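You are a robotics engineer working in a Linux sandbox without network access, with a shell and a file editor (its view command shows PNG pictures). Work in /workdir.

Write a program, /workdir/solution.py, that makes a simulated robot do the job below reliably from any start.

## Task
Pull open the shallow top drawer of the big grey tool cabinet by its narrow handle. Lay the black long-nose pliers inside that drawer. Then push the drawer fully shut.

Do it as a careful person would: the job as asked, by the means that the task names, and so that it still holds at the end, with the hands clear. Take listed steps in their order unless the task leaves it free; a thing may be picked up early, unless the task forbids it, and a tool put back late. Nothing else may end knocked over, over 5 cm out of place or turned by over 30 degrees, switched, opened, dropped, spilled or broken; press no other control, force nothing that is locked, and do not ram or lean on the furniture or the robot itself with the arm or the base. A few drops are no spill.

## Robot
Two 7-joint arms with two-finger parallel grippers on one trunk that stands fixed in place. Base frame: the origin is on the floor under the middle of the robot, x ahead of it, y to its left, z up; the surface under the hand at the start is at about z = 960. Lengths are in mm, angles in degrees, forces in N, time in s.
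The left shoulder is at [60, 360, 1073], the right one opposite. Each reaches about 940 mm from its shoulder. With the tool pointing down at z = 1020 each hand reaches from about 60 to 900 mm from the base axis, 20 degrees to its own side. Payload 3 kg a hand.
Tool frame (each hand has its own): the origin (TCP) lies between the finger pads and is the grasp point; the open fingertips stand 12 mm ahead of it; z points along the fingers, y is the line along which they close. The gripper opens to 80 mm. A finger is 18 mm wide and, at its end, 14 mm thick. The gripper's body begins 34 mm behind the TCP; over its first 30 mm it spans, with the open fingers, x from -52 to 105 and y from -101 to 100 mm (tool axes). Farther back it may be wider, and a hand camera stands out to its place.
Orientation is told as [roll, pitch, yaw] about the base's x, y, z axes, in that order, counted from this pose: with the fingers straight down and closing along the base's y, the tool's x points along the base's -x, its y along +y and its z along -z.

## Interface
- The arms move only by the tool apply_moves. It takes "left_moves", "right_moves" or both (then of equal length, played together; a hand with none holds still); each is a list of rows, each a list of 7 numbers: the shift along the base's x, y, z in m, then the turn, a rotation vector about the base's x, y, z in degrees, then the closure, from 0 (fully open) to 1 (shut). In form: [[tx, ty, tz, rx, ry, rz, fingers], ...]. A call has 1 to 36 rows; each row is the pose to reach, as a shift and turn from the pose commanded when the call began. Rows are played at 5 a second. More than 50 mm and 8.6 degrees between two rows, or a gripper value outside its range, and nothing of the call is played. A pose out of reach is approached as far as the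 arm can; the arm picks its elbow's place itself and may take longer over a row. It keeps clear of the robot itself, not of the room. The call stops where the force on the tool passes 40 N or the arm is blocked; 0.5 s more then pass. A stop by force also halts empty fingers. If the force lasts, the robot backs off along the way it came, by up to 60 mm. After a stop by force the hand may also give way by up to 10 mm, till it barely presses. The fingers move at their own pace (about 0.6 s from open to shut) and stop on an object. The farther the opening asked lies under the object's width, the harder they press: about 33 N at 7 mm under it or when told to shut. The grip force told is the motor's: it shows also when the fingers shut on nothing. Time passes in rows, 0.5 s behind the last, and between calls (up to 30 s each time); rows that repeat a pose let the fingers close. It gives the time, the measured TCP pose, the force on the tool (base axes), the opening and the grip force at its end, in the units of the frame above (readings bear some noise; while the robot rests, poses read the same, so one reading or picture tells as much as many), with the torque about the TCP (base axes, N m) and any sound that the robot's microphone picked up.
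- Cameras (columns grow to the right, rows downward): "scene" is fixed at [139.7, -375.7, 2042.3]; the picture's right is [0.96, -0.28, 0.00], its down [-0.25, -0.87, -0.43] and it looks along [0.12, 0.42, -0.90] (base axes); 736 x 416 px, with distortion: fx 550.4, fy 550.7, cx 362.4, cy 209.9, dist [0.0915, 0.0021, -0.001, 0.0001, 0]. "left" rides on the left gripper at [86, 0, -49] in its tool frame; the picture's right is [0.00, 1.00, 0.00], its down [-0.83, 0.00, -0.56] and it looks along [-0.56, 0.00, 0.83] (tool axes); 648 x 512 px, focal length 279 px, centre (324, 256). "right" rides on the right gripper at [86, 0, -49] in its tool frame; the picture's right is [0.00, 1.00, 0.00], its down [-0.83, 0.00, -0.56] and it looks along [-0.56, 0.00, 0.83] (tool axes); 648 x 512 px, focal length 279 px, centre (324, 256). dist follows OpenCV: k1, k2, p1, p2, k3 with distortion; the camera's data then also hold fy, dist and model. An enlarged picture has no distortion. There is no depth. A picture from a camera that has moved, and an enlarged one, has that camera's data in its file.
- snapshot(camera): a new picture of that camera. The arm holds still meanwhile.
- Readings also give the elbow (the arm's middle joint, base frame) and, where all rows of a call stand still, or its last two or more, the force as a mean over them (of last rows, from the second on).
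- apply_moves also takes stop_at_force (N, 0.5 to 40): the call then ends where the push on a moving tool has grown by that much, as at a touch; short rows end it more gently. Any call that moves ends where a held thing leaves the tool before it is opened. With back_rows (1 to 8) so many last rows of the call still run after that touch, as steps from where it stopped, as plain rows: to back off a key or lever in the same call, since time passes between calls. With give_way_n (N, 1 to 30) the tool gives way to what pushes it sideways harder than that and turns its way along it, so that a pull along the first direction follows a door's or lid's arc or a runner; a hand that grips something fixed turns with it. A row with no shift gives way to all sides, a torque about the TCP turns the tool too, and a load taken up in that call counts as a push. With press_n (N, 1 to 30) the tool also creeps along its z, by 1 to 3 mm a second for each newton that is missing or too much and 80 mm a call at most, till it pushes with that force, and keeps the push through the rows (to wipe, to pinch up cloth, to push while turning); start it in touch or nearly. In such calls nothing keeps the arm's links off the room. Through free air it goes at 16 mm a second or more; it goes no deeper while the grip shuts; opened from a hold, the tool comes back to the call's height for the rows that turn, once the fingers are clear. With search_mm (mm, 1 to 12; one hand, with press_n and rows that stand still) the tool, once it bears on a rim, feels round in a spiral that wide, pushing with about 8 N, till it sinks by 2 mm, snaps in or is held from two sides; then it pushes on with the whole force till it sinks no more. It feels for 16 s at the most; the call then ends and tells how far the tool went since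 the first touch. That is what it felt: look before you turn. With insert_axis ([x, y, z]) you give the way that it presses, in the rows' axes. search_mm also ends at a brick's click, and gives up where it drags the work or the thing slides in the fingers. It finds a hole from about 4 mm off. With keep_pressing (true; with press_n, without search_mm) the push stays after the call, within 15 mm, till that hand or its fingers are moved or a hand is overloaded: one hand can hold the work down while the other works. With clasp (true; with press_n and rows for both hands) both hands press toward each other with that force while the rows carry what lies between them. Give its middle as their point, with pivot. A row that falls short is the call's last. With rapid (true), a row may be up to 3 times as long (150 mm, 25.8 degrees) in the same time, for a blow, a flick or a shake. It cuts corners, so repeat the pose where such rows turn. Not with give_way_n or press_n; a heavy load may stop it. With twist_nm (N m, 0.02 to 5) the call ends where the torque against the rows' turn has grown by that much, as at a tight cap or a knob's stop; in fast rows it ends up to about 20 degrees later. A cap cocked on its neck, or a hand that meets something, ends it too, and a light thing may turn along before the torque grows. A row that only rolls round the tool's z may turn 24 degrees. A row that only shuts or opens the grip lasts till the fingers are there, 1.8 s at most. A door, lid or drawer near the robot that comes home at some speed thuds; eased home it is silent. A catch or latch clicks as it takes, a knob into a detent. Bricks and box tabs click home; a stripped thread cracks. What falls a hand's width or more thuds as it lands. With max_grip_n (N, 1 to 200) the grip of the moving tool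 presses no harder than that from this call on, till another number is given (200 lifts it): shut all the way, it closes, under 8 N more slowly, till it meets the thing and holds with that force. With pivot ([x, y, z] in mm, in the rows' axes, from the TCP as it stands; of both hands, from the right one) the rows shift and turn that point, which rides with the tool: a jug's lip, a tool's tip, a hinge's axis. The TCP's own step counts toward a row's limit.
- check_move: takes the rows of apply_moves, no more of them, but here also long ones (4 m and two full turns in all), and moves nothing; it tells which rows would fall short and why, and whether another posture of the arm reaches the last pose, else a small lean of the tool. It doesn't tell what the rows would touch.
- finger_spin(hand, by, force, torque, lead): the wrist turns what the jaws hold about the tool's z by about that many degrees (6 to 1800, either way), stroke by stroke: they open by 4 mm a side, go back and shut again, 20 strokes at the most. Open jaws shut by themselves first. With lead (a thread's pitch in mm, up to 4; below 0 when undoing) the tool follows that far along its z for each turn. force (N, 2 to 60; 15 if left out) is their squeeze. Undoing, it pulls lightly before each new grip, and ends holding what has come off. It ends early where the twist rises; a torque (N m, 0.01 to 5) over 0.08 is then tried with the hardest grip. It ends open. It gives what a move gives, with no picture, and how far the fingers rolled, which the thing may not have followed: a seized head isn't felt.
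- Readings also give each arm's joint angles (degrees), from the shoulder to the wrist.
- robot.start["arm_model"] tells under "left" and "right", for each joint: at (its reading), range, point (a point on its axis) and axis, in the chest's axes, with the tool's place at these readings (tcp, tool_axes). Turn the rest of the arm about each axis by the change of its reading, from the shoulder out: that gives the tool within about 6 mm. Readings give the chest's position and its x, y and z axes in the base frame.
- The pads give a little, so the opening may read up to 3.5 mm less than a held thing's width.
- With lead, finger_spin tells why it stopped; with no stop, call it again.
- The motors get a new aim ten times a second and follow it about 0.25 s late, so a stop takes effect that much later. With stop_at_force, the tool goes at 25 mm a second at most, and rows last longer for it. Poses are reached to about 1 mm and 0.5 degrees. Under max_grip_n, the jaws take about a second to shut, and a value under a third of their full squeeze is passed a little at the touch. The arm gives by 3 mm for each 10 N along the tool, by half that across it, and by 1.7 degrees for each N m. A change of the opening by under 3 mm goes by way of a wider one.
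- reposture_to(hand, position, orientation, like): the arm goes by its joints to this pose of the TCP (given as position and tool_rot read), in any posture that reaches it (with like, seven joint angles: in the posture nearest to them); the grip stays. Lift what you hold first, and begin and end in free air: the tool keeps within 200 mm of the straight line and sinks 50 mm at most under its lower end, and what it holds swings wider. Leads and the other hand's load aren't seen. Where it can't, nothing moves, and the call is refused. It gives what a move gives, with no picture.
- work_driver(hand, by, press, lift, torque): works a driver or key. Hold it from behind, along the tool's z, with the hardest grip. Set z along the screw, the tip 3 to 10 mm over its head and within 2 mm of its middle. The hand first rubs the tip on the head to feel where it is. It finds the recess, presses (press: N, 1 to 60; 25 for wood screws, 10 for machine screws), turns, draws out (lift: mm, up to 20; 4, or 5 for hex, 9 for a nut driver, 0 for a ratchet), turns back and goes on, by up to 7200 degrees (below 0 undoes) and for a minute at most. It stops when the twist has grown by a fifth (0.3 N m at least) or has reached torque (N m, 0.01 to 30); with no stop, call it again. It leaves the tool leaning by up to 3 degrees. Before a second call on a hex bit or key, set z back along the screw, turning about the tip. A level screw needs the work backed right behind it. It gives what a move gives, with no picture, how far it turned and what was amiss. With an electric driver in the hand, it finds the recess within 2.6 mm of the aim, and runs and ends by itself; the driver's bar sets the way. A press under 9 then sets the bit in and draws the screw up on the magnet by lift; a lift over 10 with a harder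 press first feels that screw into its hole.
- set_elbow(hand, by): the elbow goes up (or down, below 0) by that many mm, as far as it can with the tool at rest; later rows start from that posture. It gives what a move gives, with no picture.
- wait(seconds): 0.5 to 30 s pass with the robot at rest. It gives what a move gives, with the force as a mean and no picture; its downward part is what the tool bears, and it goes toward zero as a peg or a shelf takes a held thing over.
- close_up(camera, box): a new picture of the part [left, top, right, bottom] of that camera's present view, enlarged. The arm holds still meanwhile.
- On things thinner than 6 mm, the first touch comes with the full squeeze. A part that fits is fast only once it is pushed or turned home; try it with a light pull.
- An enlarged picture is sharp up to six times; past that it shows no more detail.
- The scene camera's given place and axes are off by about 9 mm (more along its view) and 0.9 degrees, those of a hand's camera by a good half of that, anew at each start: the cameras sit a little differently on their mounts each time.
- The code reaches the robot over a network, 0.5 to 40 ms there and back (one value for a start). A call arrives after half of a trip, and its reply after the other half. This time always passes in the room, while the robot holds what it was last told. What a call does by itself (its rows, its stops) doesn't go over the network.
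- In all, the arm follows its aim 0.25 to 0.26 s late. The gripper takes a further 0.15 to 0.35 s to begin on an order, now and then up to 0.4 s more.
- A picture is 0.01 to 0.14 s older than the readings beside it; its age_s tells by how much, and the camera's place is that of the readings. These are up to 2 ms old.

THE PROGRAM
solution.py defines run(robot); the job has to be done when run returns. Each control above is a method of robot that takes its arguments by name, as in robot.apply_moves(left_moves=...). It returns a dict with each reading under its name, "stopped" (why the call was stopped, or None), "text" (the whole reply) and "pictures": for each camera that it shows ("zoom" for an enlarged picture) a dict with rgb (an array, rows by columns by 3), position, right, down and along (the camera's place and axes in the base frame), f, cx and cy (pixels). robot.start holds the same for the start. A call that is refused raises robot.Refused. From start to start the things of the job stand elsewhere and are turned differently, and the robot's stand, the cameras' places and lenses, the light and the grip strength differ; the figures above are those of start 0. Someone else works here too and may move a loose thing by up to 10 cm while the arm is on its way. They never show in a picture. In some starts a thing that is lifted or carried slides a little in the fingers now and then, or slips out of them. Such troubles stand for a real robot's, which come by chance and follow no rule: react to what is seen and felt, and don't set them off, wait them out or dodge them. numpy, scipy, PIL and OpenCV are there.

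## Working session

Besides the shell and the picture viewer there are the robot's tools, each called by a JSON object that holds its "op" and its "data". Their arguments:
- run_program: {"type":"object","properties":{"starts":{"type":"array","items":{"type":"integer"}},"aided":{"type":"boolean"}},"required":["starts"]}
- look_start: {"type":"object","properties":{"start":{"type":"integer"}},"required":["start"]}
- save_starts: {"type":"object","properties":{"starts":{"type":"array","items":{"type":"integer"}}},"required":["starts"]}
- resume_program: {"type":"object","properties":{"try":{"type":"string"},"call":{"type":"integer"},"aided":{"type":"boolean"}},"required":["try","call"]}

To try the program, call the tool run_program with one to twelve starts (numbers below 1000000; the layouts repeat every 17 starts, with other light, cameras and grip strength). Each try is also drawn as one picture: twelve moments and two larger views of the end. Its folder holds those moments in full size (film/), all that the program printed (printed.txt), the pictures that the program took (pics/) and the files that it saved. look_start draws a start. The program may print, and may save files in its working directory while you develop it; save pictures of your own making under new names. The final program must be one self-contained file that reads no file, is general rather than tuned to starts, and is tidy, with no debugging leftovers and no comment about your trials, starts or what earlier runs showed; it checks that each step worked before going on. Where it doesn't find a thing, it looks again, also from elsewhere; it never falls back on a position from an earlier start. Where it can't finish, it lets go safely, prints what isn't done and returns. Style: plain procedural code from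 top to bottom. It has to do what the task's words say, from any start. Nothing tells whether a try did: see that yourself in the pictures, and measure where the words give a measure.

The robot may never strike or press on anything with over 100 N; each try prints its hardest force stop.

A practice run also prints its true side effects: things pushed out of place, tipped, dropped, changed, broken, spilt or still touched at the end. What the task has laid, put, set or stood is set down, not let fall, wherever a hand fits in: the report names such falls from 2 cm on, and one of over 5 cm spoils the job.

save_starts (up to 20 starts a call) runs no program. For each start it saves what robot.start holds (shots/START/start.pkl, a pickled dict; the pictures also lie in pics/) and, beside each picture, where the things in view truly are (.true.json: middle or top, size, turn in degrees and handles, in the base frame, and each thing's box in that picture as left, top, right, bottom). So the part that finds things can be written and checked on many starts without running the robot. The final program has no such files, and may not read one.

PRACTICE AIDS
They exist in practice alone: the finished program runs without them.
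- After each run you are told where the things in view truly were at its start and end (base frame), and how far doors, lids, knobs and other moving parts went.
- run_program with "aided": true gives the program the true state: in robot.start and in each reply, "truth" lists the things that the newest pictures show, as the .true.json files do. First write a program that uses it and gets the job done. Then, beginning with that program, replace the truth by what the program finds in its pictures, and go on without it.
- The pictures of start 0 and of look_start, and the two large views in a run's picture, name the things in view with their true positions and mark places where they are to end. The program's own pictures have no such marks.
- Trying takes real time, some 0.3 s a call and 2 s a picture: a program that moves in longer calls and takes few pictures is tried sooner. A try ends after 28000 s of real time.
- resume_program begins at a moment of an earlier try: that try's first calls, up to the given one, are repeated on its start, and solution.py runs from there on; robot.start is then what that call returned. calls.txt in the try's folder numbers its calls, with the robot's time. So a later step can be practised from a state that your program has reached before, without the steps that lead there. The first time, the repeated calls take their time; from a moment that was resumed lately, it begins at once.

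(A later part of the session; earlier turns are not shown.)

```bash
cd /workdir && wc -l src/*.py && cat src/a_head.py src/b_see.py
```

```text
   48 src/a_head.py
  311 src/b_see.py
  259 src/c_plan.py
  434 src/d_job.py
   53 src/z_dev.py
 1105 total
"""Open the tool cabinet's top drawer, lay the long-nose pliers in it and shut it again.

Lengths are in mm and angles in degrees. A tool pose is a position and [roll, pitch, yaw].
The cabinet's own frame has its origin on the floor under the middle of the shut handle's
front face, with x into the cabinet and y to the left.
"""
import functools
import itertools

import cv2
import numpy as np
from scipy import ndimage, optimize
from scipy.spatial.transform import Rotation

# The robot.
DOWN = np.diag([-1.0, 1.0, -1.0])
SIDE = {"left": 1.0, "right": -1.0}
SHOULDER = {"left": np.array([60.0, 360.0, 1073.0]), "right": np.array([60.0, -360.0, 1073.0])}
FULL_GAP = 80.0
# The gripper's body, the block on its back, the camera with its bracket, and the last links (tool axes).
HAND_BOXES = [((-26, -103, -100), (26, 103, -34)), ((-33, -55, -100), (33, 55, -42)), ((-53, -25, -92), (0, 25, -42)),
              ((66, -22, -75), (106, 22, -33)), ((30, -12, -110), (80, 12, -55)), ((-50, -92, -260), (50, 92, -100))]
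# The black pad's outline as the hand camera sees it: tool x, outward from its face, tool z.
PAD = np.array([[9, 9.9, 11.4], [9, -0.6, 11.4], [-2, -0.9, 11.9], [-7, -0.4, 8.0],
                [-9, 1.2, 3.4], [-9, 0.9, -3.9], [-9, 9.4, -4.1], [9, 9.4, -4.3]])

# The cabinet.
MAT_Z, RIM_Z, HANDLE_Z, FLOOR_Z, WALL_Z = 960.0, 968.0, 916.0, 852.0, 928.0
MAT_FRONT, MAT_BACK, MAT_HALF = 43.5, 480.5, 328.0
FACE_X, INSIDE_X, INSIDE_HALF, HANDLE_HALF, LIP_HEIGHT = 35.0, 52.0, 296.0, 290.0, 24.0

# One half of the pliers, as lines about the rivet with the nose along x.
PLIERS_HALF = [
    [(-10, 11), (-22, 15)],
    [(-22, 19), (-40, 24), (-60, 27.5), (-80, 29), (-100, 28.3), (-120, 25.5), (-126, 19.5),
     (-120, 13.5), (-100, 15), (-80, 16), (-60, 14), (-40, 9.5), (-26, 6), (-22, 19)],
    [(-24, 7.5), (-10, 4.5)],
    [(-6, -10.5), (0, -11.3), (13, -11.5), (52, -1.5)],
    [(14, -1.5), (15, -7.5), (30, -4.5)],
    [(3.6, 0), (2.5, 2.5), (0, 3.6), (-2.5, 2.5), (-3.6, 0)],
]
PLIERS_MIDDLE = 6.5
PLIERS_SEEN = 0.52
# Places to pinch the pliers: along them, across them, width there, cost.
LIFT_SPOTS = [(-38, 0, 50, 0.0), (-34, 0, 48, 0.5), (-43, 0, 52, 0.5)]
DRAG_SPOTS = [(-38, 0, 50, 0.0), (0, 0, 23, 0.0), (26, 0, 20, 0.2), (-65, 0, 57, 0.2), (-104, 0, 58, 0.3),
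              (-88, 22.5, 13, 0.6), (-88, -22.5, 13, 0.6)]
CARRY_Z, HIGH_Z = 1070.0, 1130.0


# ---------------------------------------------------------------- geometry

def turn_z(yaw):
    cos, sin = np.cos(np.radians(yaw)), np.sin(np.radians(yaw))
    return np.array([[cos, -sin, 0.0], [sin, cos, 0.0], [0.0, 0.0, 1.0]])


def tool_axes(angles):
    return Rotation.from_euler("xyz", angles, degrees=True).as_matrix() @ DOWN


def wrap(angle):
    return (angle + 180.0) % 360.0 - 180.0


def frame(origin, yaw):
    return {"origin": np.array(origin, float), "yaw": float(yaw), "axes": turn_z(yaw)}


def to_base(place, points):
    return np.asarray(points, float) @ place["axes"].T + place["origin"]


def to_local(place, points):
    return (np.asarray(points, float) - place["origin"]) @ place["axes"]


def grid(xs, ys, z):
    return np.stack(np.broadcast_arrays(xs[:, None], ys[None, :], float(z)), -1)


def along_line(corners, spacing):
    """Evenly spread points on a polyline, and the line's direction at each."""
    points, directions = [], []
    corners = np.asarray(corners, float)
    for a, b in zip(corners[:-1], corners[1:]):
        length = np.linalg.norm(b - a)
        n = max(1, round(length / spacing))
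        points += [a + (b - a) * (k + 0.5) / n for k in range(n)]
        directions += [(b - a) / length] * n
    return np.array(points), np.array(directions)


def path_poses(start, poses, step):
    """The poses of a path through these corners, cut into steps that fit a row."""
    path = [start]
    for position, angles in poses:
        first, turn = path[-1]
        count = int(max(np.linalg.norm(position - first) / step, np.abs(np.subtract(angles, turn)).sum() / 8.0)) + 1
        path += zip(np.linspace(first, position, count + 1)[1:], np.linspace(turn, angles, count + 1)[1:])
    return path


@functools.cache
def half_outline(spacing):
    return [np.vstack(part) for part in zip(*(along_line(line, spacing) for line in PLIERS_HALF))]


def pliers_half(side, yaw, spacing=3.0):
    """Outline of one half of the pliers: points and directions as complex numbers."""
    return [part @ [1, side * 1j] * np.exp(1j * np.radians(yaw)) for part in half_outline(spacing)]


def pliers_outline(yaw, spread, spacing=3.0):
    halves = [pliers_half(side, yaw - side * spread / 2, spacing) for side in (1, -1)]
    return [np.concatenate(part) for part in zip(*halves)]


def pliers_points(pliers):
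    flat = pliers_outline(0.0, pliers["spread"], 4.0)[0]
    return to_base(pliers, np.c_[flat.real, flat.imag, np.zeros(len(flat))])


# ---------------------------------------------------------------- pictures

def project(view, points):
    ray = np.asarray(points, float) - view["position"]
    depth = np.maximum(ray @ view["along"], 1.0)
    return np.stack([view["cx"] + view["f"] * (ray @ view["right"]) / depth,
                     view["cy"] + view["f"] * (ray @ view["down"]) / depth], -1)


def covered(view, points):
    """The part of the view that these points span."""
    mask = np.zeros(view["rgb"].shape[:2], np.uint8)
    return cv2.fillConvexPoly(mask, cv2.convexHull(project(view, points).clip(-3e4, 3e4).astype(np.int32)), 1) > 0


def sample(image, pixels):
    pixels = pixels.astype(np.float32)
    if image.dtype == bool:
        return sample(image.astype(np.float32), pixels) > 0.99
    return cv2.remap(image, pixels[..., 0], pixels[..., 1], cv2.INTER_LINEAR)


def log_grey(rgb):
    return np.log(rgb.astype(np.float32).mean(2) + 8.0)


def camera_error(picture, position, angles, gap):
    """How far the hand camera sits from its given place, in its own axes, by the pads it sees."""
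    grey = cv2.GaussianBlur(log_grey(picture["rgb"]), (0, 0), 0.8)
    axes = np.array([picture["right"], picture["down"], picture["along"]])
    outline = along_line(np.vstack([PAD, PAD[:1]]), 1.5)[0] + [0, gap / 2, 0]
    pads = np.array([outline * [1, -1, 1], outline]) @ tool_axes(angles).T + position
    flat = project(picture, pads)
    step = np.roll(flat, -1, 1) - np.roll(flat, 1, 1)
    outward = step[..., ::-1] * [1, -1] / np.linalg.norm(step, axis=2, keepdims=True)
    outward *= np.sign(((flat - flat.mean(1, keepdims=True)) * outward).sum((1, 2)))[:, None, None]
    pads, outward = (pads.reshape(-1, 3) - picture["position"]) @ axes.T, outward.reshape(-1, 2)
    best = np.zeros(3)
    for reach, spacing, width in ((15, 1.25, 3.5), (2, 0.4, 1.8), (0.6, 0.15, 1.2)):
        steps = np.arange(-reach, reach + 1e-6, spacing)
        trials = best + np.array(list(itertools.product(steps, repeat=3)))
        seen = pads - trials[:, None]
        pixels = seen[..., :2] / seen[..., 2:] * picture["f"] + [picture["cx"], picture["cy"]]
        rise = sample(grey, pixels + width * outward) - sample(grey, pixels - width * outward)
        scores = np.tanh(rise / 0.7).mean(1)
        best = trials[scores.argmax()]
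    return best, float(scores.max())


def make_view(picture, error, position, angles, gap):
    """A picture with the camera's place corrected and the hand's own fingers masked out."""
    view = dict(picture, grey=log_grey(picture["rgb"]))
    view["position"] = picture["position"] + error @ [picture["right"], picture["down"], picture["along"]]
    view["clear"] = np.zeros(view["grey"].shape, bool)
    view["clear"][2:-2, 2:-2] = True
    parts = [itertools.product((-20, 20), (-90, 90), (-32,))]
    for side in (1, -1):
        tip = itertools.product((-10, 10), (side * (gap / 2 - 1.5), side * (gap / 2 + 16)), (13, -10))
        root = itertools.product((-12, 12), (side * (gap / 2 + 4), side * (gap / 2 + 28)), (-34,))
        parts.append([*tip, *root])
    for part in parts:
        view["clear"] &= ~covered(view, np.array(list(part), float) @ tool_axes(angles).T + position)
    return view


def flatten(view, points):
    """The view's log brightness at these points, and where it shows them."""
    pixels = project(view, points)
    return sample(view["grey"], pixels), sample(view["clear"], pixels)


def mat_scores(views, poses, width):
    """How well a dark mat inside a bright rim fits the views, for cabinet poses (x, y, yaw)."""
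    corners = [(MAT_FRONT, -MAT_HALF), (MAT_BACK, -MAT_HALF), (MAT_BACK, MAT_HALF), (MAT_FRONT, MAT_HALF)]
    points, directions = along_line(corners + corners[:1], 22.0)
    points, outward = points @ [1, 1j], directions @ [1, 1j] * -1j
    turn, shift = np.exp(1j * np.radians(poses[:, 2:])), poses[:, :1] + 1j * poses[:, 1:2]
    total, count = 0.0, 0.0
    for view in views:
        rings = [(points + side * width * outward) * turn + shift for side in (1, -1)]
        (outer, a), (inner, b) = [
            flatten(view, np.stack(np.broadcast_arrays(ring.real, ring.imag, RIM_Z), -1)) for ring in rings]
        total = total + (np.tanh((outer - inner) / 0.8) * (a & b)).sum(1)
        count = count + (a & b).sum(1)
    return total / np.maximum(count, 0.5 * len(points) * len(views))


def find_cabinet(views):
    """The cabinet's frame from the mat on its top, or None."""
    coarse = np.array(list(itertools.product(range(300, 800, 16), range(-700, 700, 16), range(-24, 25, 4))), float)
    scores = np.concatenate([mat_scores(views, part, 14.0) for part in np.array_split(coarse, 8)])
    results = []
    for best in coarse[np.argsort(-scores)[:4]]:
        for spacing, width in ((5.0, 8.0), (2.0, 4.0), (0.6, 2.5)):
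            trials = best + np.array(list(itertools.product(range(-4, 5), repeat=3))) * [spacing, spacing, spacing / 6]
            scores = mat_scores(views, trials, width)
            best = trials[scores.argmax()]
        results.append((float(scores.max()), *best))
    score, x, y, yaw = max(results)
    return dict(frame([x, y, 0.0], yaw), score=score) if score > 0.3 else None


def edge_field(view, points, blur):
    """Edge directions on a grid of points, as doubled angles whose size saturates with contrast."""
    grey, seen = flatten(view, points)
    slope = ndimage.gaussian_filter(grey, blur, order=(1, 0)) + 1j * ndimage.gaussian_filter(grey, blur, order=(0, 1))
    seen = ndimage.binary_erosion(seen, iterations=2)
    power = np.abs(slope) ** 2
    floor = 3.0 * np.median(power[seen]) + 2e-5 if seen.any() else 1.0
    return (-slope ** 2 / (power + floor) * seen).astype(np.complex64), seen


def outline_score(field, seen, points, directions):
    """How well outline points (complex, in cells of the field) lie along its edges."""
    cells = np.array([points.real, points.imag])
    fit = (ndimage.map_coordinates(field, cells, order=1) * np.conj(directions) ** 2).real
    visible = ndimage.map_coordinates(seen, cells, order=0)
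    return fit.sum() / max(visible.sum(), 0.7 * len(points))


def refine_pliers(view, guess):
    """The pliers' pose that fits the view best near a guess, with its score."""
    points = to_base(guess, grid(np.arange(-165.0, 90), np.arange(-90.0, 90), 0))
    best = np.array([0.0, 0.0, 0.0, guess["spread"]])
    for blur, size in ((2.2, 3.0), (1.0, 1.0)):
        field, seen = edge_field(view, points, blur)

        def misfit(x):
            outline, directions = pliers_outline(x[2], np.clip(x[3], 0, 30))
            return -outline_score(field, seen, outline + complex(165 + x[0], 90 + x[1]), directions)

        simplex = best + np.vstack([np.zeros(4), size * np.eye(4)])
        fit = optimize.minimize(misfit, best, method="Nelder-Mead",
                                options={"initial_simplex": simplex, "xatol": 0.15, "fatol": 1e-3})
        best = fit.x
    found = frame(to_base(guess, [best[0], best[1], 0]), wrap(guess["yaw"] + best[2]))
    return dict(found, spread=float(np.clip(best[3], 0, 30)), score=-float(fit.fun))


def search_pliers(view, place, x_range, y_range, z, yaws=range(0, 360, 3)):
    """The best fit of the pliers with their rivet in a rectangle of the frame `place`."""
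    cell, border, bins = 2.0, 68, 16
    xs, ys = [np.arange(low - border * cell, high + border * cell, cell) for low, high in (x_range, y_range)]
    field, _ = edge_field(view, to_base(place, grid(xs, ys, z)), 0.9)
    responses = [cv2.GaussianBlur((field * np.exp(-2j * np.pi * k / bins)).real.astype(np.float32), (0, 0), 0.7)
                 for k in range(bins)]
    rows, columns = len(xs) - 2 * border, len(ys) - 2 * border
    halves = {}

    def half_score(side, yaw):
        if (side, yaw % 360) not in halves:
            points, directions = pliers_half(side, yaw, 6.0)
            total = np.zeros((rows, columns), np.float32)
            for point, direction in zip(points / cell + border * (1 + 1j), directions):
                i, j = round(point.real), round(point.imag)
                total += responses[round(np.angle(direction) / np.pi * bins) % bins][i:i + rows, j:j + columns]
            halves[side, yaw % 360] = total / len(points)
        return halves[side, yaw % 360]

    peaks = []
    for yaw, spread in itertools.product(yaws, range(0, 31, 3)):
        scores = half_score(1, yaw) + half_score(-1, yaw + spread)
        i, j = np.unravel_index(scores.argmax(), scores.shape)
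        peaks.append((scores[i, j] - 0.002 * spread, xs[i + border], ys[j + border], yaw + spread / 2, spread))
    guesses = []
    for _, x, y, yaw, spread in sorted(peaks, reverse=True):
        guess = dict(frame(to_base(place, [x, y, z]), place["yaw"] + yaw), spread=spread)
        if len(guesses) < 3 and all(np.linalg.norm(guess["origin"] - other["origin"]) > 8 for other in guesses):
            guesses.append(guess)
    return max((refine_pliers(view, guess) for guess in guesses), key=lambda found: found["score"])


def without_pliers(view, pliers):
    """Where the view shows something other than the fingers and the pliers."""
    points = np.vstack([pliers_points(pliers) + corner for corner in itertools.product((-6, 6), repeat=3)])
    return view["clear"] & ~covered(view, points)


def without_specks(mask, cells):
    labels, count = ndimage.label(mask)
    return np.isin(labels, 1 + np.flatnonzero(np.bincount(labels.ravel(), minlength=count + 1)[1:] > cells))


def standing_on_mat(views, cabinet, pliers):
    """Points that fill the tall things on the mat: what no view shows to be bare mat."""
    xs, ys = np.arange(MAT_FRONT, MAT_BACK, 5.0), np.arange(-MAT_HALF, MAT_HALF, 5.0)
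    corners = list(itertools.product((MAT_FRONT + 10, MAT_BACK - 14), (10 - MAT_HALF, MAT_HALF - 10)))
    masks = []
    for view in views:
        known = without_pliers(view, pliers)
        for z in (MAT_Z, RIM_Z):
            known &= covered(view, to_base(cabinet, [(x, y, z) for x, y in corners]))
        rgb = cv2.GaussianBlur(view["rgb"], (0, 0), 1.0).astype(np.float32) + 8.0
        if not known.any():
            continue
        grey = rgb.mean(2)
        bare = np.median(rgb[known & (grey <= np.percentile(grey[known], 65))], 0)
        ratio = np.log(rgb / bare)
        thing = (ratio.mean(2) > 0.42) | (np.ptp(ratio, axis=2) > 0.35)
        thing = ndimage.binary_dilation(ndimage.binary_closing(thing & known, iterations=3))
        masks.append((view, thing & known, ~thing & known))
    top = np.zeros((len(xs), len(ys)))
    for z in (995.0, 1005.0, 1015.0, 1025.0, 1035.0):
        points = to_base(cabinet, grid(xs, ys, z))
        shown, free = np.zeros(top.shape, bool), np.zeros(top.shape, bool)
        for view, thing, bare in masks:
            pixels = project(view, points)
            shown |= sample(thing, pixels)
            free |= sample(bare, pixels)
        top[ndimage.binary_opening(shown & ~free, np.ones((2, 2)))] = z + 5.0
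    return columns(cabinet, xs, ys, top * without_specks(top > 0, 30), MAT_Z)


def lying_in_drawer(view, cabinet, opening, pliers):
    """Points that fill the tools on the open drawer's floor, and the floor that is out of sight."""
    xs, ys = np.arange(INSIDE_X + 12 - opening, FACE_X, 2.0), np.arange(25 - INSIDE_HALF, INSIDE_HALF - 25, 2.0)
    pixels = project(view, to_base(cabinet, grid(xs, ys, FLOOR_Z + 14)))
    known = sample(without_pliers(view, pliers), pixels)
    colour = np.log(cv2.medianBlur(sample(view["rgb"], pixels), 3) + 8.0)
    ratio = colour - ndimage.median_filter(colour, size=(1, 61, 1), mode="reflect")
    stands_out = ndimage.binary_opening((np.abs(ratio.mean(2)) > 0.25) | (np.ptp(ratio, axis=2) > 0.25), np.ones((2, 2)))
    edges = np.abs(ndimage.gaussian_filter(colour.mean(2), (1.5, 0.8), order=(0, 1)))
    thing = (stands_out | (edges > 0.04 + 3 * np.median(edges))) & ndimage.binary_erosion(known, iterations=3, border_value=1)
    thing = ndimage.binary_fill_holes(ndimage.binary_closing(without_specks(thing, 40), iterations=4))
    top = np.where(thing | ~sample(view["clear"], pixels), FLOOR_Z + 32, 0.0)
    return columns(cabinet, xs[::2], ys[::2], top[::2, ::2], FLOOR_Z)


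def columns(place, xs, ys, top, floor):
    """Points on the top and the sides of a height map."""
    tops = (top > 0) & ((ndimage.minimum_filter(top, 3) < top) | (np.indices(top.shape) % 2 == 0).all(0))
    points = [grid(xs, ys, 0)[tops] + top[tops][:, None] * [0, 0, 1]]
    for z in np.arange(floor + 4, top.max(), 12.0):
        filled = top > z
        points.append(grid(xs, ys, z)[filled & ~ndimage.binary_erosion(filled)])
    return to_base(place, np.vstack(points))
```

```bash
cd /workdir && cat src/c_plan.py
```

```text
# ---------------------------------------------------------------- room for the hand

def cabinet_points(cabinet, opening):
    """Points on the mat's rim, the wall behind, the cabinet's face and the open drawer's walls."""
    front, half = INSIDE_X - opening, INSIDE_HALF
    lines = []
    for grow in (0, 9):
        a, b, c = MAT_FRONT - grow, MAT_BACK + grow, MAT_HALF + grow
        lines.append(([(a, -c), (b, -c), (b, c), (a, c), (a, -c)], (MAT_Z + 2, RIM_Z), 4.0))
    lines.append(([(MAT_BACK + 20, -450), (MAT_BACK + 20, 450)], np.arange(MAT_Z, 1250, 25), 20.0))
    lines.append(([(FACE_X, -half), (FACE_X, half)], (WALL_Z, WALL_Z + 18), 8.0))
    lines.append(([(FACE_X, -half), (front, -half), (front, half), (FACE_X, half)], np.linspace(FLOOR_Z + 4, WALL_Z, 5), 8.0))
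    lines.append(([(-opening, -half), (-opening, half)], (WALL_Z,), 8.0))
    points = []
    for corners, heights, spacing in lines:
        flat = along_line(corners, spacing)[0]
        points += [np.c_[flat, np.full(len(flat), z)] for z in heights]
    return to_base(cabinet, np.vstack(points))


def unwrap_yaw(hand, position, yaw):
    """The same yaw, counted so that turning to it stays within the wrist's range."""
    reach = position - SHOULDER[hand]
    middle = np.degrees(np.arctan2(reach[1], reach[0])) - 45.0 * SIDE[hand]
    return middle + wrap(yaw - middle)


def wrist_centre(hand, position, axes):
    flange = position - 207.0 * axes[:, 2]
    inward = SHOULDER[hand] - flange
    inward = inward - (inward @ axes[:, 2]) * axes[:, 2]
    return flange + 88.0 * inward / np.linalg.norm(inward)


def spare_length(hand, position, axes):
    return 719.0 - np.linalg.norm(wrist_centre(hand, position, axes) - SHOULDER[hand])


def spare_reach(hand, position, axes):
    """How much farther the arm could stretch at this pose; negative where it can't take it."""
    inward = (wrist_centre(hand, position, axes) - position) @ axes
    roll = wrap(SIDE[hand] * np.degrees(np.arctan2(inward[1], inward[0])) + 45.0)
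    return spare_length(hand, position, axes) if abs(roll) < 152 else -1.0


def within_reach(hand, position, angles):
    """The position, drawn level toward the shoulder as far as these angles need."""
    position, axes = np.array(position, float), tool_axes(angles)
    for _ in range(120):
        if spare_length(hand, position, axes) > 20:
            break
        position[:2] += 0.005 * (SHOULDER[hand] - position)[:2]
    return position


def box_distance(points, boxes):
    """The least distance between points and boxes given by two corners, 40 at the most."""
    lows, highs = np.array(boxes, float).transpose(1, 0, 2)
    near = points[((points > lows.min(0) - 40) & (points < highs.max(0) + 40)).all(1)][:, None]
    return float(np.linalg.norm(np.clip(near, lows, highs) - near, axis=2).min(initial=40.0))


def finger_room(points, position, axes, gap, between=False):
    """The distance of these points from the open fingers, and with `between` from all that they close on."""
    local = (points - position) @ axes
    local[:, 1] = np.abs(local[:, 1])
    inner = 0.0 if between else gap / 2
    return box_distance(local, [((-9, inner, -9), (9, gap / 2 + 14, 12)), ((-11, inner, -34), (11, gap / 2 + 26, -12))])


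def body_room(points, hand, position, axes):
    """The distance of the gripper's body, its camera and the wrist from these points."""
    near = points[points[:, 2] > position[2] + 14 - 110 * np.linalg.norm(axes[:2, 2])]
    room = box_distance((near - position) @ axes, HAND_BOXES)
    wrist = wrist_centre(hand, position, axes)
    for centre in (wrist, wrist + 0.15 * (SHOULDER[hand] - wrist)):
        room = min(room, np.linalg.norm(near - centre, axis=1).min(initial=500.0) - 72.0)
    return room


def room_map(points):
    """The level distance from these points, on a grid of 2 mm."""
    corner = points[:, :2].min(0) - 700.0
    cells = np.round((points[:, :2] - corner) / 2).astype(int)
    free = np.ones(cells.max(0) + 350, bool)
    free[cells[:, 0], cells[:, 1]] = False
    return corner, 2.0 * ndimage.distance_transform_edt(free)


def flat_room(rooms, points):
    corner, distance = rooms
    return float(ndimage.map_coordinates(distance, ((points[:, :2] - corner) / 2).T, order=1, mode="nearest").min())


def pinch_pose(pliers, hand, spot, flip, pitch, skew):
    """The tool pose that pinches a spot of the pliers with the fingertips on the surface."""
    swing = turn_z(-np.sign(spot[1]) * pliers["spread"] / 2)
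    position = to_base(pliers, swing @ [spot[0], spot[1], 0])
    position[2] += 12 * np.cos(np.radians(pitch)) + 9 * abs(np.sin(np.radians(pitch))) - PLIERS_MIDDLE
    yaw = pliers["yaw"] - np.sign(spot[1]) * pliers["spread"] / 2 + flip + skew
    return position, np.array([0.0, pitch, unwrap_yaw(hand, position, yaw)])


def pinches(pliers, hands, obstacles, spots, pitches, skews=(0,), margin=0.0):
    """The ways to pinch the pliers that are in reach and touch nothing else, the best first."""
    outline = pliers_points(pliers)
    around = obstacles[np.abs(obstacles - pliers["origin"]).max(1) < 230]
    found = []
    for hand, spot, flip, pitch, skew in itertools.product(hands, spots, (0, 180), pitches, skews):
        position, angles = pinch_pose(pliers, hand, spot, flip, pitch, skew)
        axes = tool_axes(angles)
        reach = min(spare_reach(hand, position, axes), spare_reach(hand, position + [0, 0, 70], axes))
        if reach < 6 + 3 * margin:
            continue
        body = body_room(obstacles, hand, position, axes)
        if body < 9 + margin:
            continue
        gaps = [min(spot[2] + extra, FULL_GAP) for extra in (12, 18, 26)]
        rooms = [min(finger_room(outline, position, axes, gap), finger_room(around, position, axes, gap, True), 9.0) for gap in gaps]
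        if max(rooms) < 4 + margin / 3:
            continue
        turned = abs(angles[2] - unwrap_yaw(hand, position, 0.0)) / 400
        cost = (spot[3] + abs(pitch) / 45 + abs(skew) / 25 + turned + 0.3 * (hand != hands[0]) + (9 - max(rooms)) / 5
                + max(0.0, 28 - body) / 10 + max(0.0, 30 - reach) / 20)
        found.append({"cost": cost, "hand": hand, "how": (spot, flip, pitch, skew), "gap": gaps[np.argmax(rooms)],
                      "position": position, "angles": angles})
    return sorted(found, key=lambda pinch: pinch["cost"])


def finger_places(pinch):
    """Two points that, as obstacles, bar the fingers from this pinch."""
    return pinch["position"] + np.outer([1, -1], tool_axes(pinch["angles"])[:, 1]) * (pinch["gap"] / 2 + 4) + [0, 0, 2]


def lifting_pinches(pliers, hands, obstacles, cabinet, spots=LIFT_SPOTS, pitches=(0, -10, 10, -18, 20), margin=0.0):
    """Pinches at the pliers' balance point; none while they lie partly under the cabinet's top."""
    if pliers["origin"][2] < WALL_Z and to_local(cabinet, pliers_points(pliers))[:, 0].max() > FACE_X - 6:
        return []
    return pinches(pliers, hands, obstacles, spots, pitches, margin=margin)


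def dragged(pliers, points, shift, turn):
    """Points that ride with the pliers, once those are shifted and turned about their balance point."""
    middle = to_base(pliers, [LIFT_SPOTS[0][0], 0, 0])
    return (points - middle) @ turn_z(turn).T + middle + shift


def drag_poses(pliers, pinch, shift, turn):
    parts = np.linspace(0, 1, 2 + int(np.linalg.norm(shift) / 12 + abs(turn) / 7))[1:]
    return [(dragged(pliers, pinch["position"], shift * part, turn * part), pinch["angles"] + [0, 0, turn * part]) for part in parts]


def dragging_pinch(pliers, options, shift, turn, obstacles):
    """The first of these pinches with which the hand can go along on that drag, or None."""
    for pinch in options:
        hand = pinch["hand"]
        for position, angles in drag_poses(pliers, pinch, shift, turn)[::-1]:
            axes = tool_axes(angles)
            if (abs(unwrap_yaw(hand, position, angles[2]) - angles[2]) > 1 or spare_reach(hand, position, axes) < 5
                    or body_room(obstacles, hand, position, axes) < 9 or finger_room(obstacles, position, axes, pinch["gap"]) < 3):
                break
        else:
            return dict(pinch, drag=(shift, turn))
    return None


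def plan_drag(pliers, hands, obstacles, cabinet, opening):
    """A pinch and a drag that slide the pliers to where they can be lifted, or else to more room. Or None."""
    options = pinches(pliers, hands, obstacles, DRAG_SPOTS, (0, -18, 15, 26, 35, 42), (0, -25, 25))
    options = {(pinch["how"][0], pinch["how"][2] > 20): pinch for pinch in options[::-1]}
    options = sorted(options.values(), key=lambda pinch: pinch["cost"])
    floor, outline = pliers["origin"][2] - PLIERS_MIDDLE, pliers_points(pliers)
    rooms = room_map(obstacles[np.abs(obstacles[:, 2] - floor) < 12])
    front, half = (MAT_FRONT, MAT_HALF) if floor > WALL_Z else (INSIDE_X - opening, INSIDE_HALF)

    def room(shift, turn):
        points = dragged(pliers, outline, shift, turn)
        x, y, _ = to_local(cabinet, points).T
        return min(flat_room(rooms, points), x.min() - front, MAT_BACK - x.max(), half - np.abs(y).max())

    def plan(shift, turn):
        parts = np.linspace(0, 1, 2 + int(np.linalg.norm(shift) / 6 + abs(turn) / 4))
        pinch = dragging_pinch(pliers, options, shift, turn, obstacles)
        return pinch if pinch and min(room(shift * part, turn * part) for part in parts) > tightest else None

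    tightest, short = min(room(np.zeros(3), 0) - 1.0, 4.0), []
    moves = itertools.product(range(-240, 121, 15), range(-150, 151, 15), range(-90, 91, 30))
    for x, y, turn in sorted(moves, key=lambda move: np.hypot(move[0], move[1]) + 2 * abs(move[2]))[1:]:
        shift = np.array([x, y, 0.0])
        if options and room(shift, turn) > 8:
            there = dict(pliers, **frame(dragged(pliers, pliers["origin"], shift, turn), pliers["yaw"] + turn))
            if lifting_pinches(there, hands, obstacles, cabinet, LIFT_SPOTS[:1], (0,), 9.0) and plan(shift, turn):
                return plan(shift, turn)
            if np.hypot(x, y) + abs(turn) < 110:
                short.append((there, shift, turn))
    best, most = None, 0
    for there, shift, turn in short:
        if plan(shift, turn):
            if lifting_pinches(there, hands, obstacles, cabinet, LIFT_SPOTS[:1], margin=3.0):
                return plan(shift, turn)
            ways = len(pinches(there, hands, obstacles, DRAG_SPOTS[:5], (0, 26)))
            if ways > most:
                best, most = plan(shift, turn), ways
    return best


def plan_laying(hand, start, angles, gap, pliers, cabinet, opening, obstacles, avoid):
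    """The tool pose that lays the pliers, pinched at this pose, on the freest floor of the drawer, or None."""
    low = obstacles[obstacles[:, 2] < WALL_Z + 1]
    rooms = room_map(low)
    held = (pliers_points(dict(pliers, spread=0.0)) - start) @ turn_z(angles[2])
    z = FLOOR_Z + start[2] - pliers["origin"][2] + PLIERS_MIDDLE
    options = []
    for yaw in (cabinet["yaw"], cabinet["yaw"] + 180):
        outline, axes = held @ turn_z(yaw).T, tool_axes([0, np.clip(angles[1], -8, 8), yaw])
        for x, y in itertools.product(np.arange(INSIDE_X + 60 - opening, FACE_X - 60, 6.0), range(-190, 191, 10)):
            position = to_base(cabinet, [x, y, z])
            room = flat_room(rooms, outline + position)
            if room > 8 and all(np.linalg.norm((position - other)[:2]) > 50 for other in avoid):
                turned = np.array([0.0, np.clip(angles[1], -8, 8), unwrap_yaw(hand, position, yaw)])
                cost = -min(room, 40.0) + abs(position[1] - start[1]) / 25 + abs(turned[2] - angles[2]) / 30
                options.append((cost, position, turned, axes))
    best = None
    for cost, position, turned, axes in sorted(options, key=lambda option: option[0]):
        if best is not None and cost > best[0]:
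            break
        if min(spare_reach(hand, position + [0, 0, up], axes) for up in (0, 200)) < 20:
            continue
        room = min(body_room(obstacles, hand, position, axes), finger_room(low, position, axes, gap) + 4)
        cost += 2 * max(0.0, 14 - room)
        if room > 6 and (best is None or cost < best[0]):
            best = (cost, position, turned)
    return None if best is None else best[1:]


def plan_carry(hand, start, angles, pliers, laying, cabinet, obstacles):
    """Poses that take the pinched pliers over their place in the drawer, as low as the things around allow."""
    goal, turned = laying
    if pliers["origin"][2] < WALL_Z:
        return [(start + [0, 0, 45], angles), (np.append(goal[:2], start[2] + 45), turned)]
    tall = obstacles[obstacles[:, 2] > RIM_Z + 10]
    rooms = room_map(tall)
    edges = [to_base(cabinet, [FACE_X - 30, y, 0]) for y in range(-240, 241, 15)]
    edge = min(edges, key=lambda point: np.linalg.norm((point - start)[:2]) + np.linalg.norm((goal - point)[:2])
               - 4 * min(flat_room(rooms, np.linspace(start, point, 40)[8:]), 120.0))
    held = (pliers_points(pliers) - start) @ tool_axes(angles)

    def room(position, facing):
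        axes = tool_axes(facing)
        return min(flat_room(rooms, held @ axes.T + position), body_room(tall, hand, position, axes),
                   finger_room(tall, position, axes, 56.0))

    needed = min(room(start, angles) - 1.0, 18.0)
    for z, yaw in itertools.product(np.linspace(start[2] + 28, CARRY_Z, 5), (turned[2], angles[2])):
        way = [(np.append(start[:2], z), angles), (np.append(edge[:2], z), [0.0, angles[1], yaw]), (np.append(goal[:2], z), turned)]
        if z == CARRY_Z or all(room(*step) > needed for step in path_poses(way[0], way[1:], 15.0)):
            return way
```

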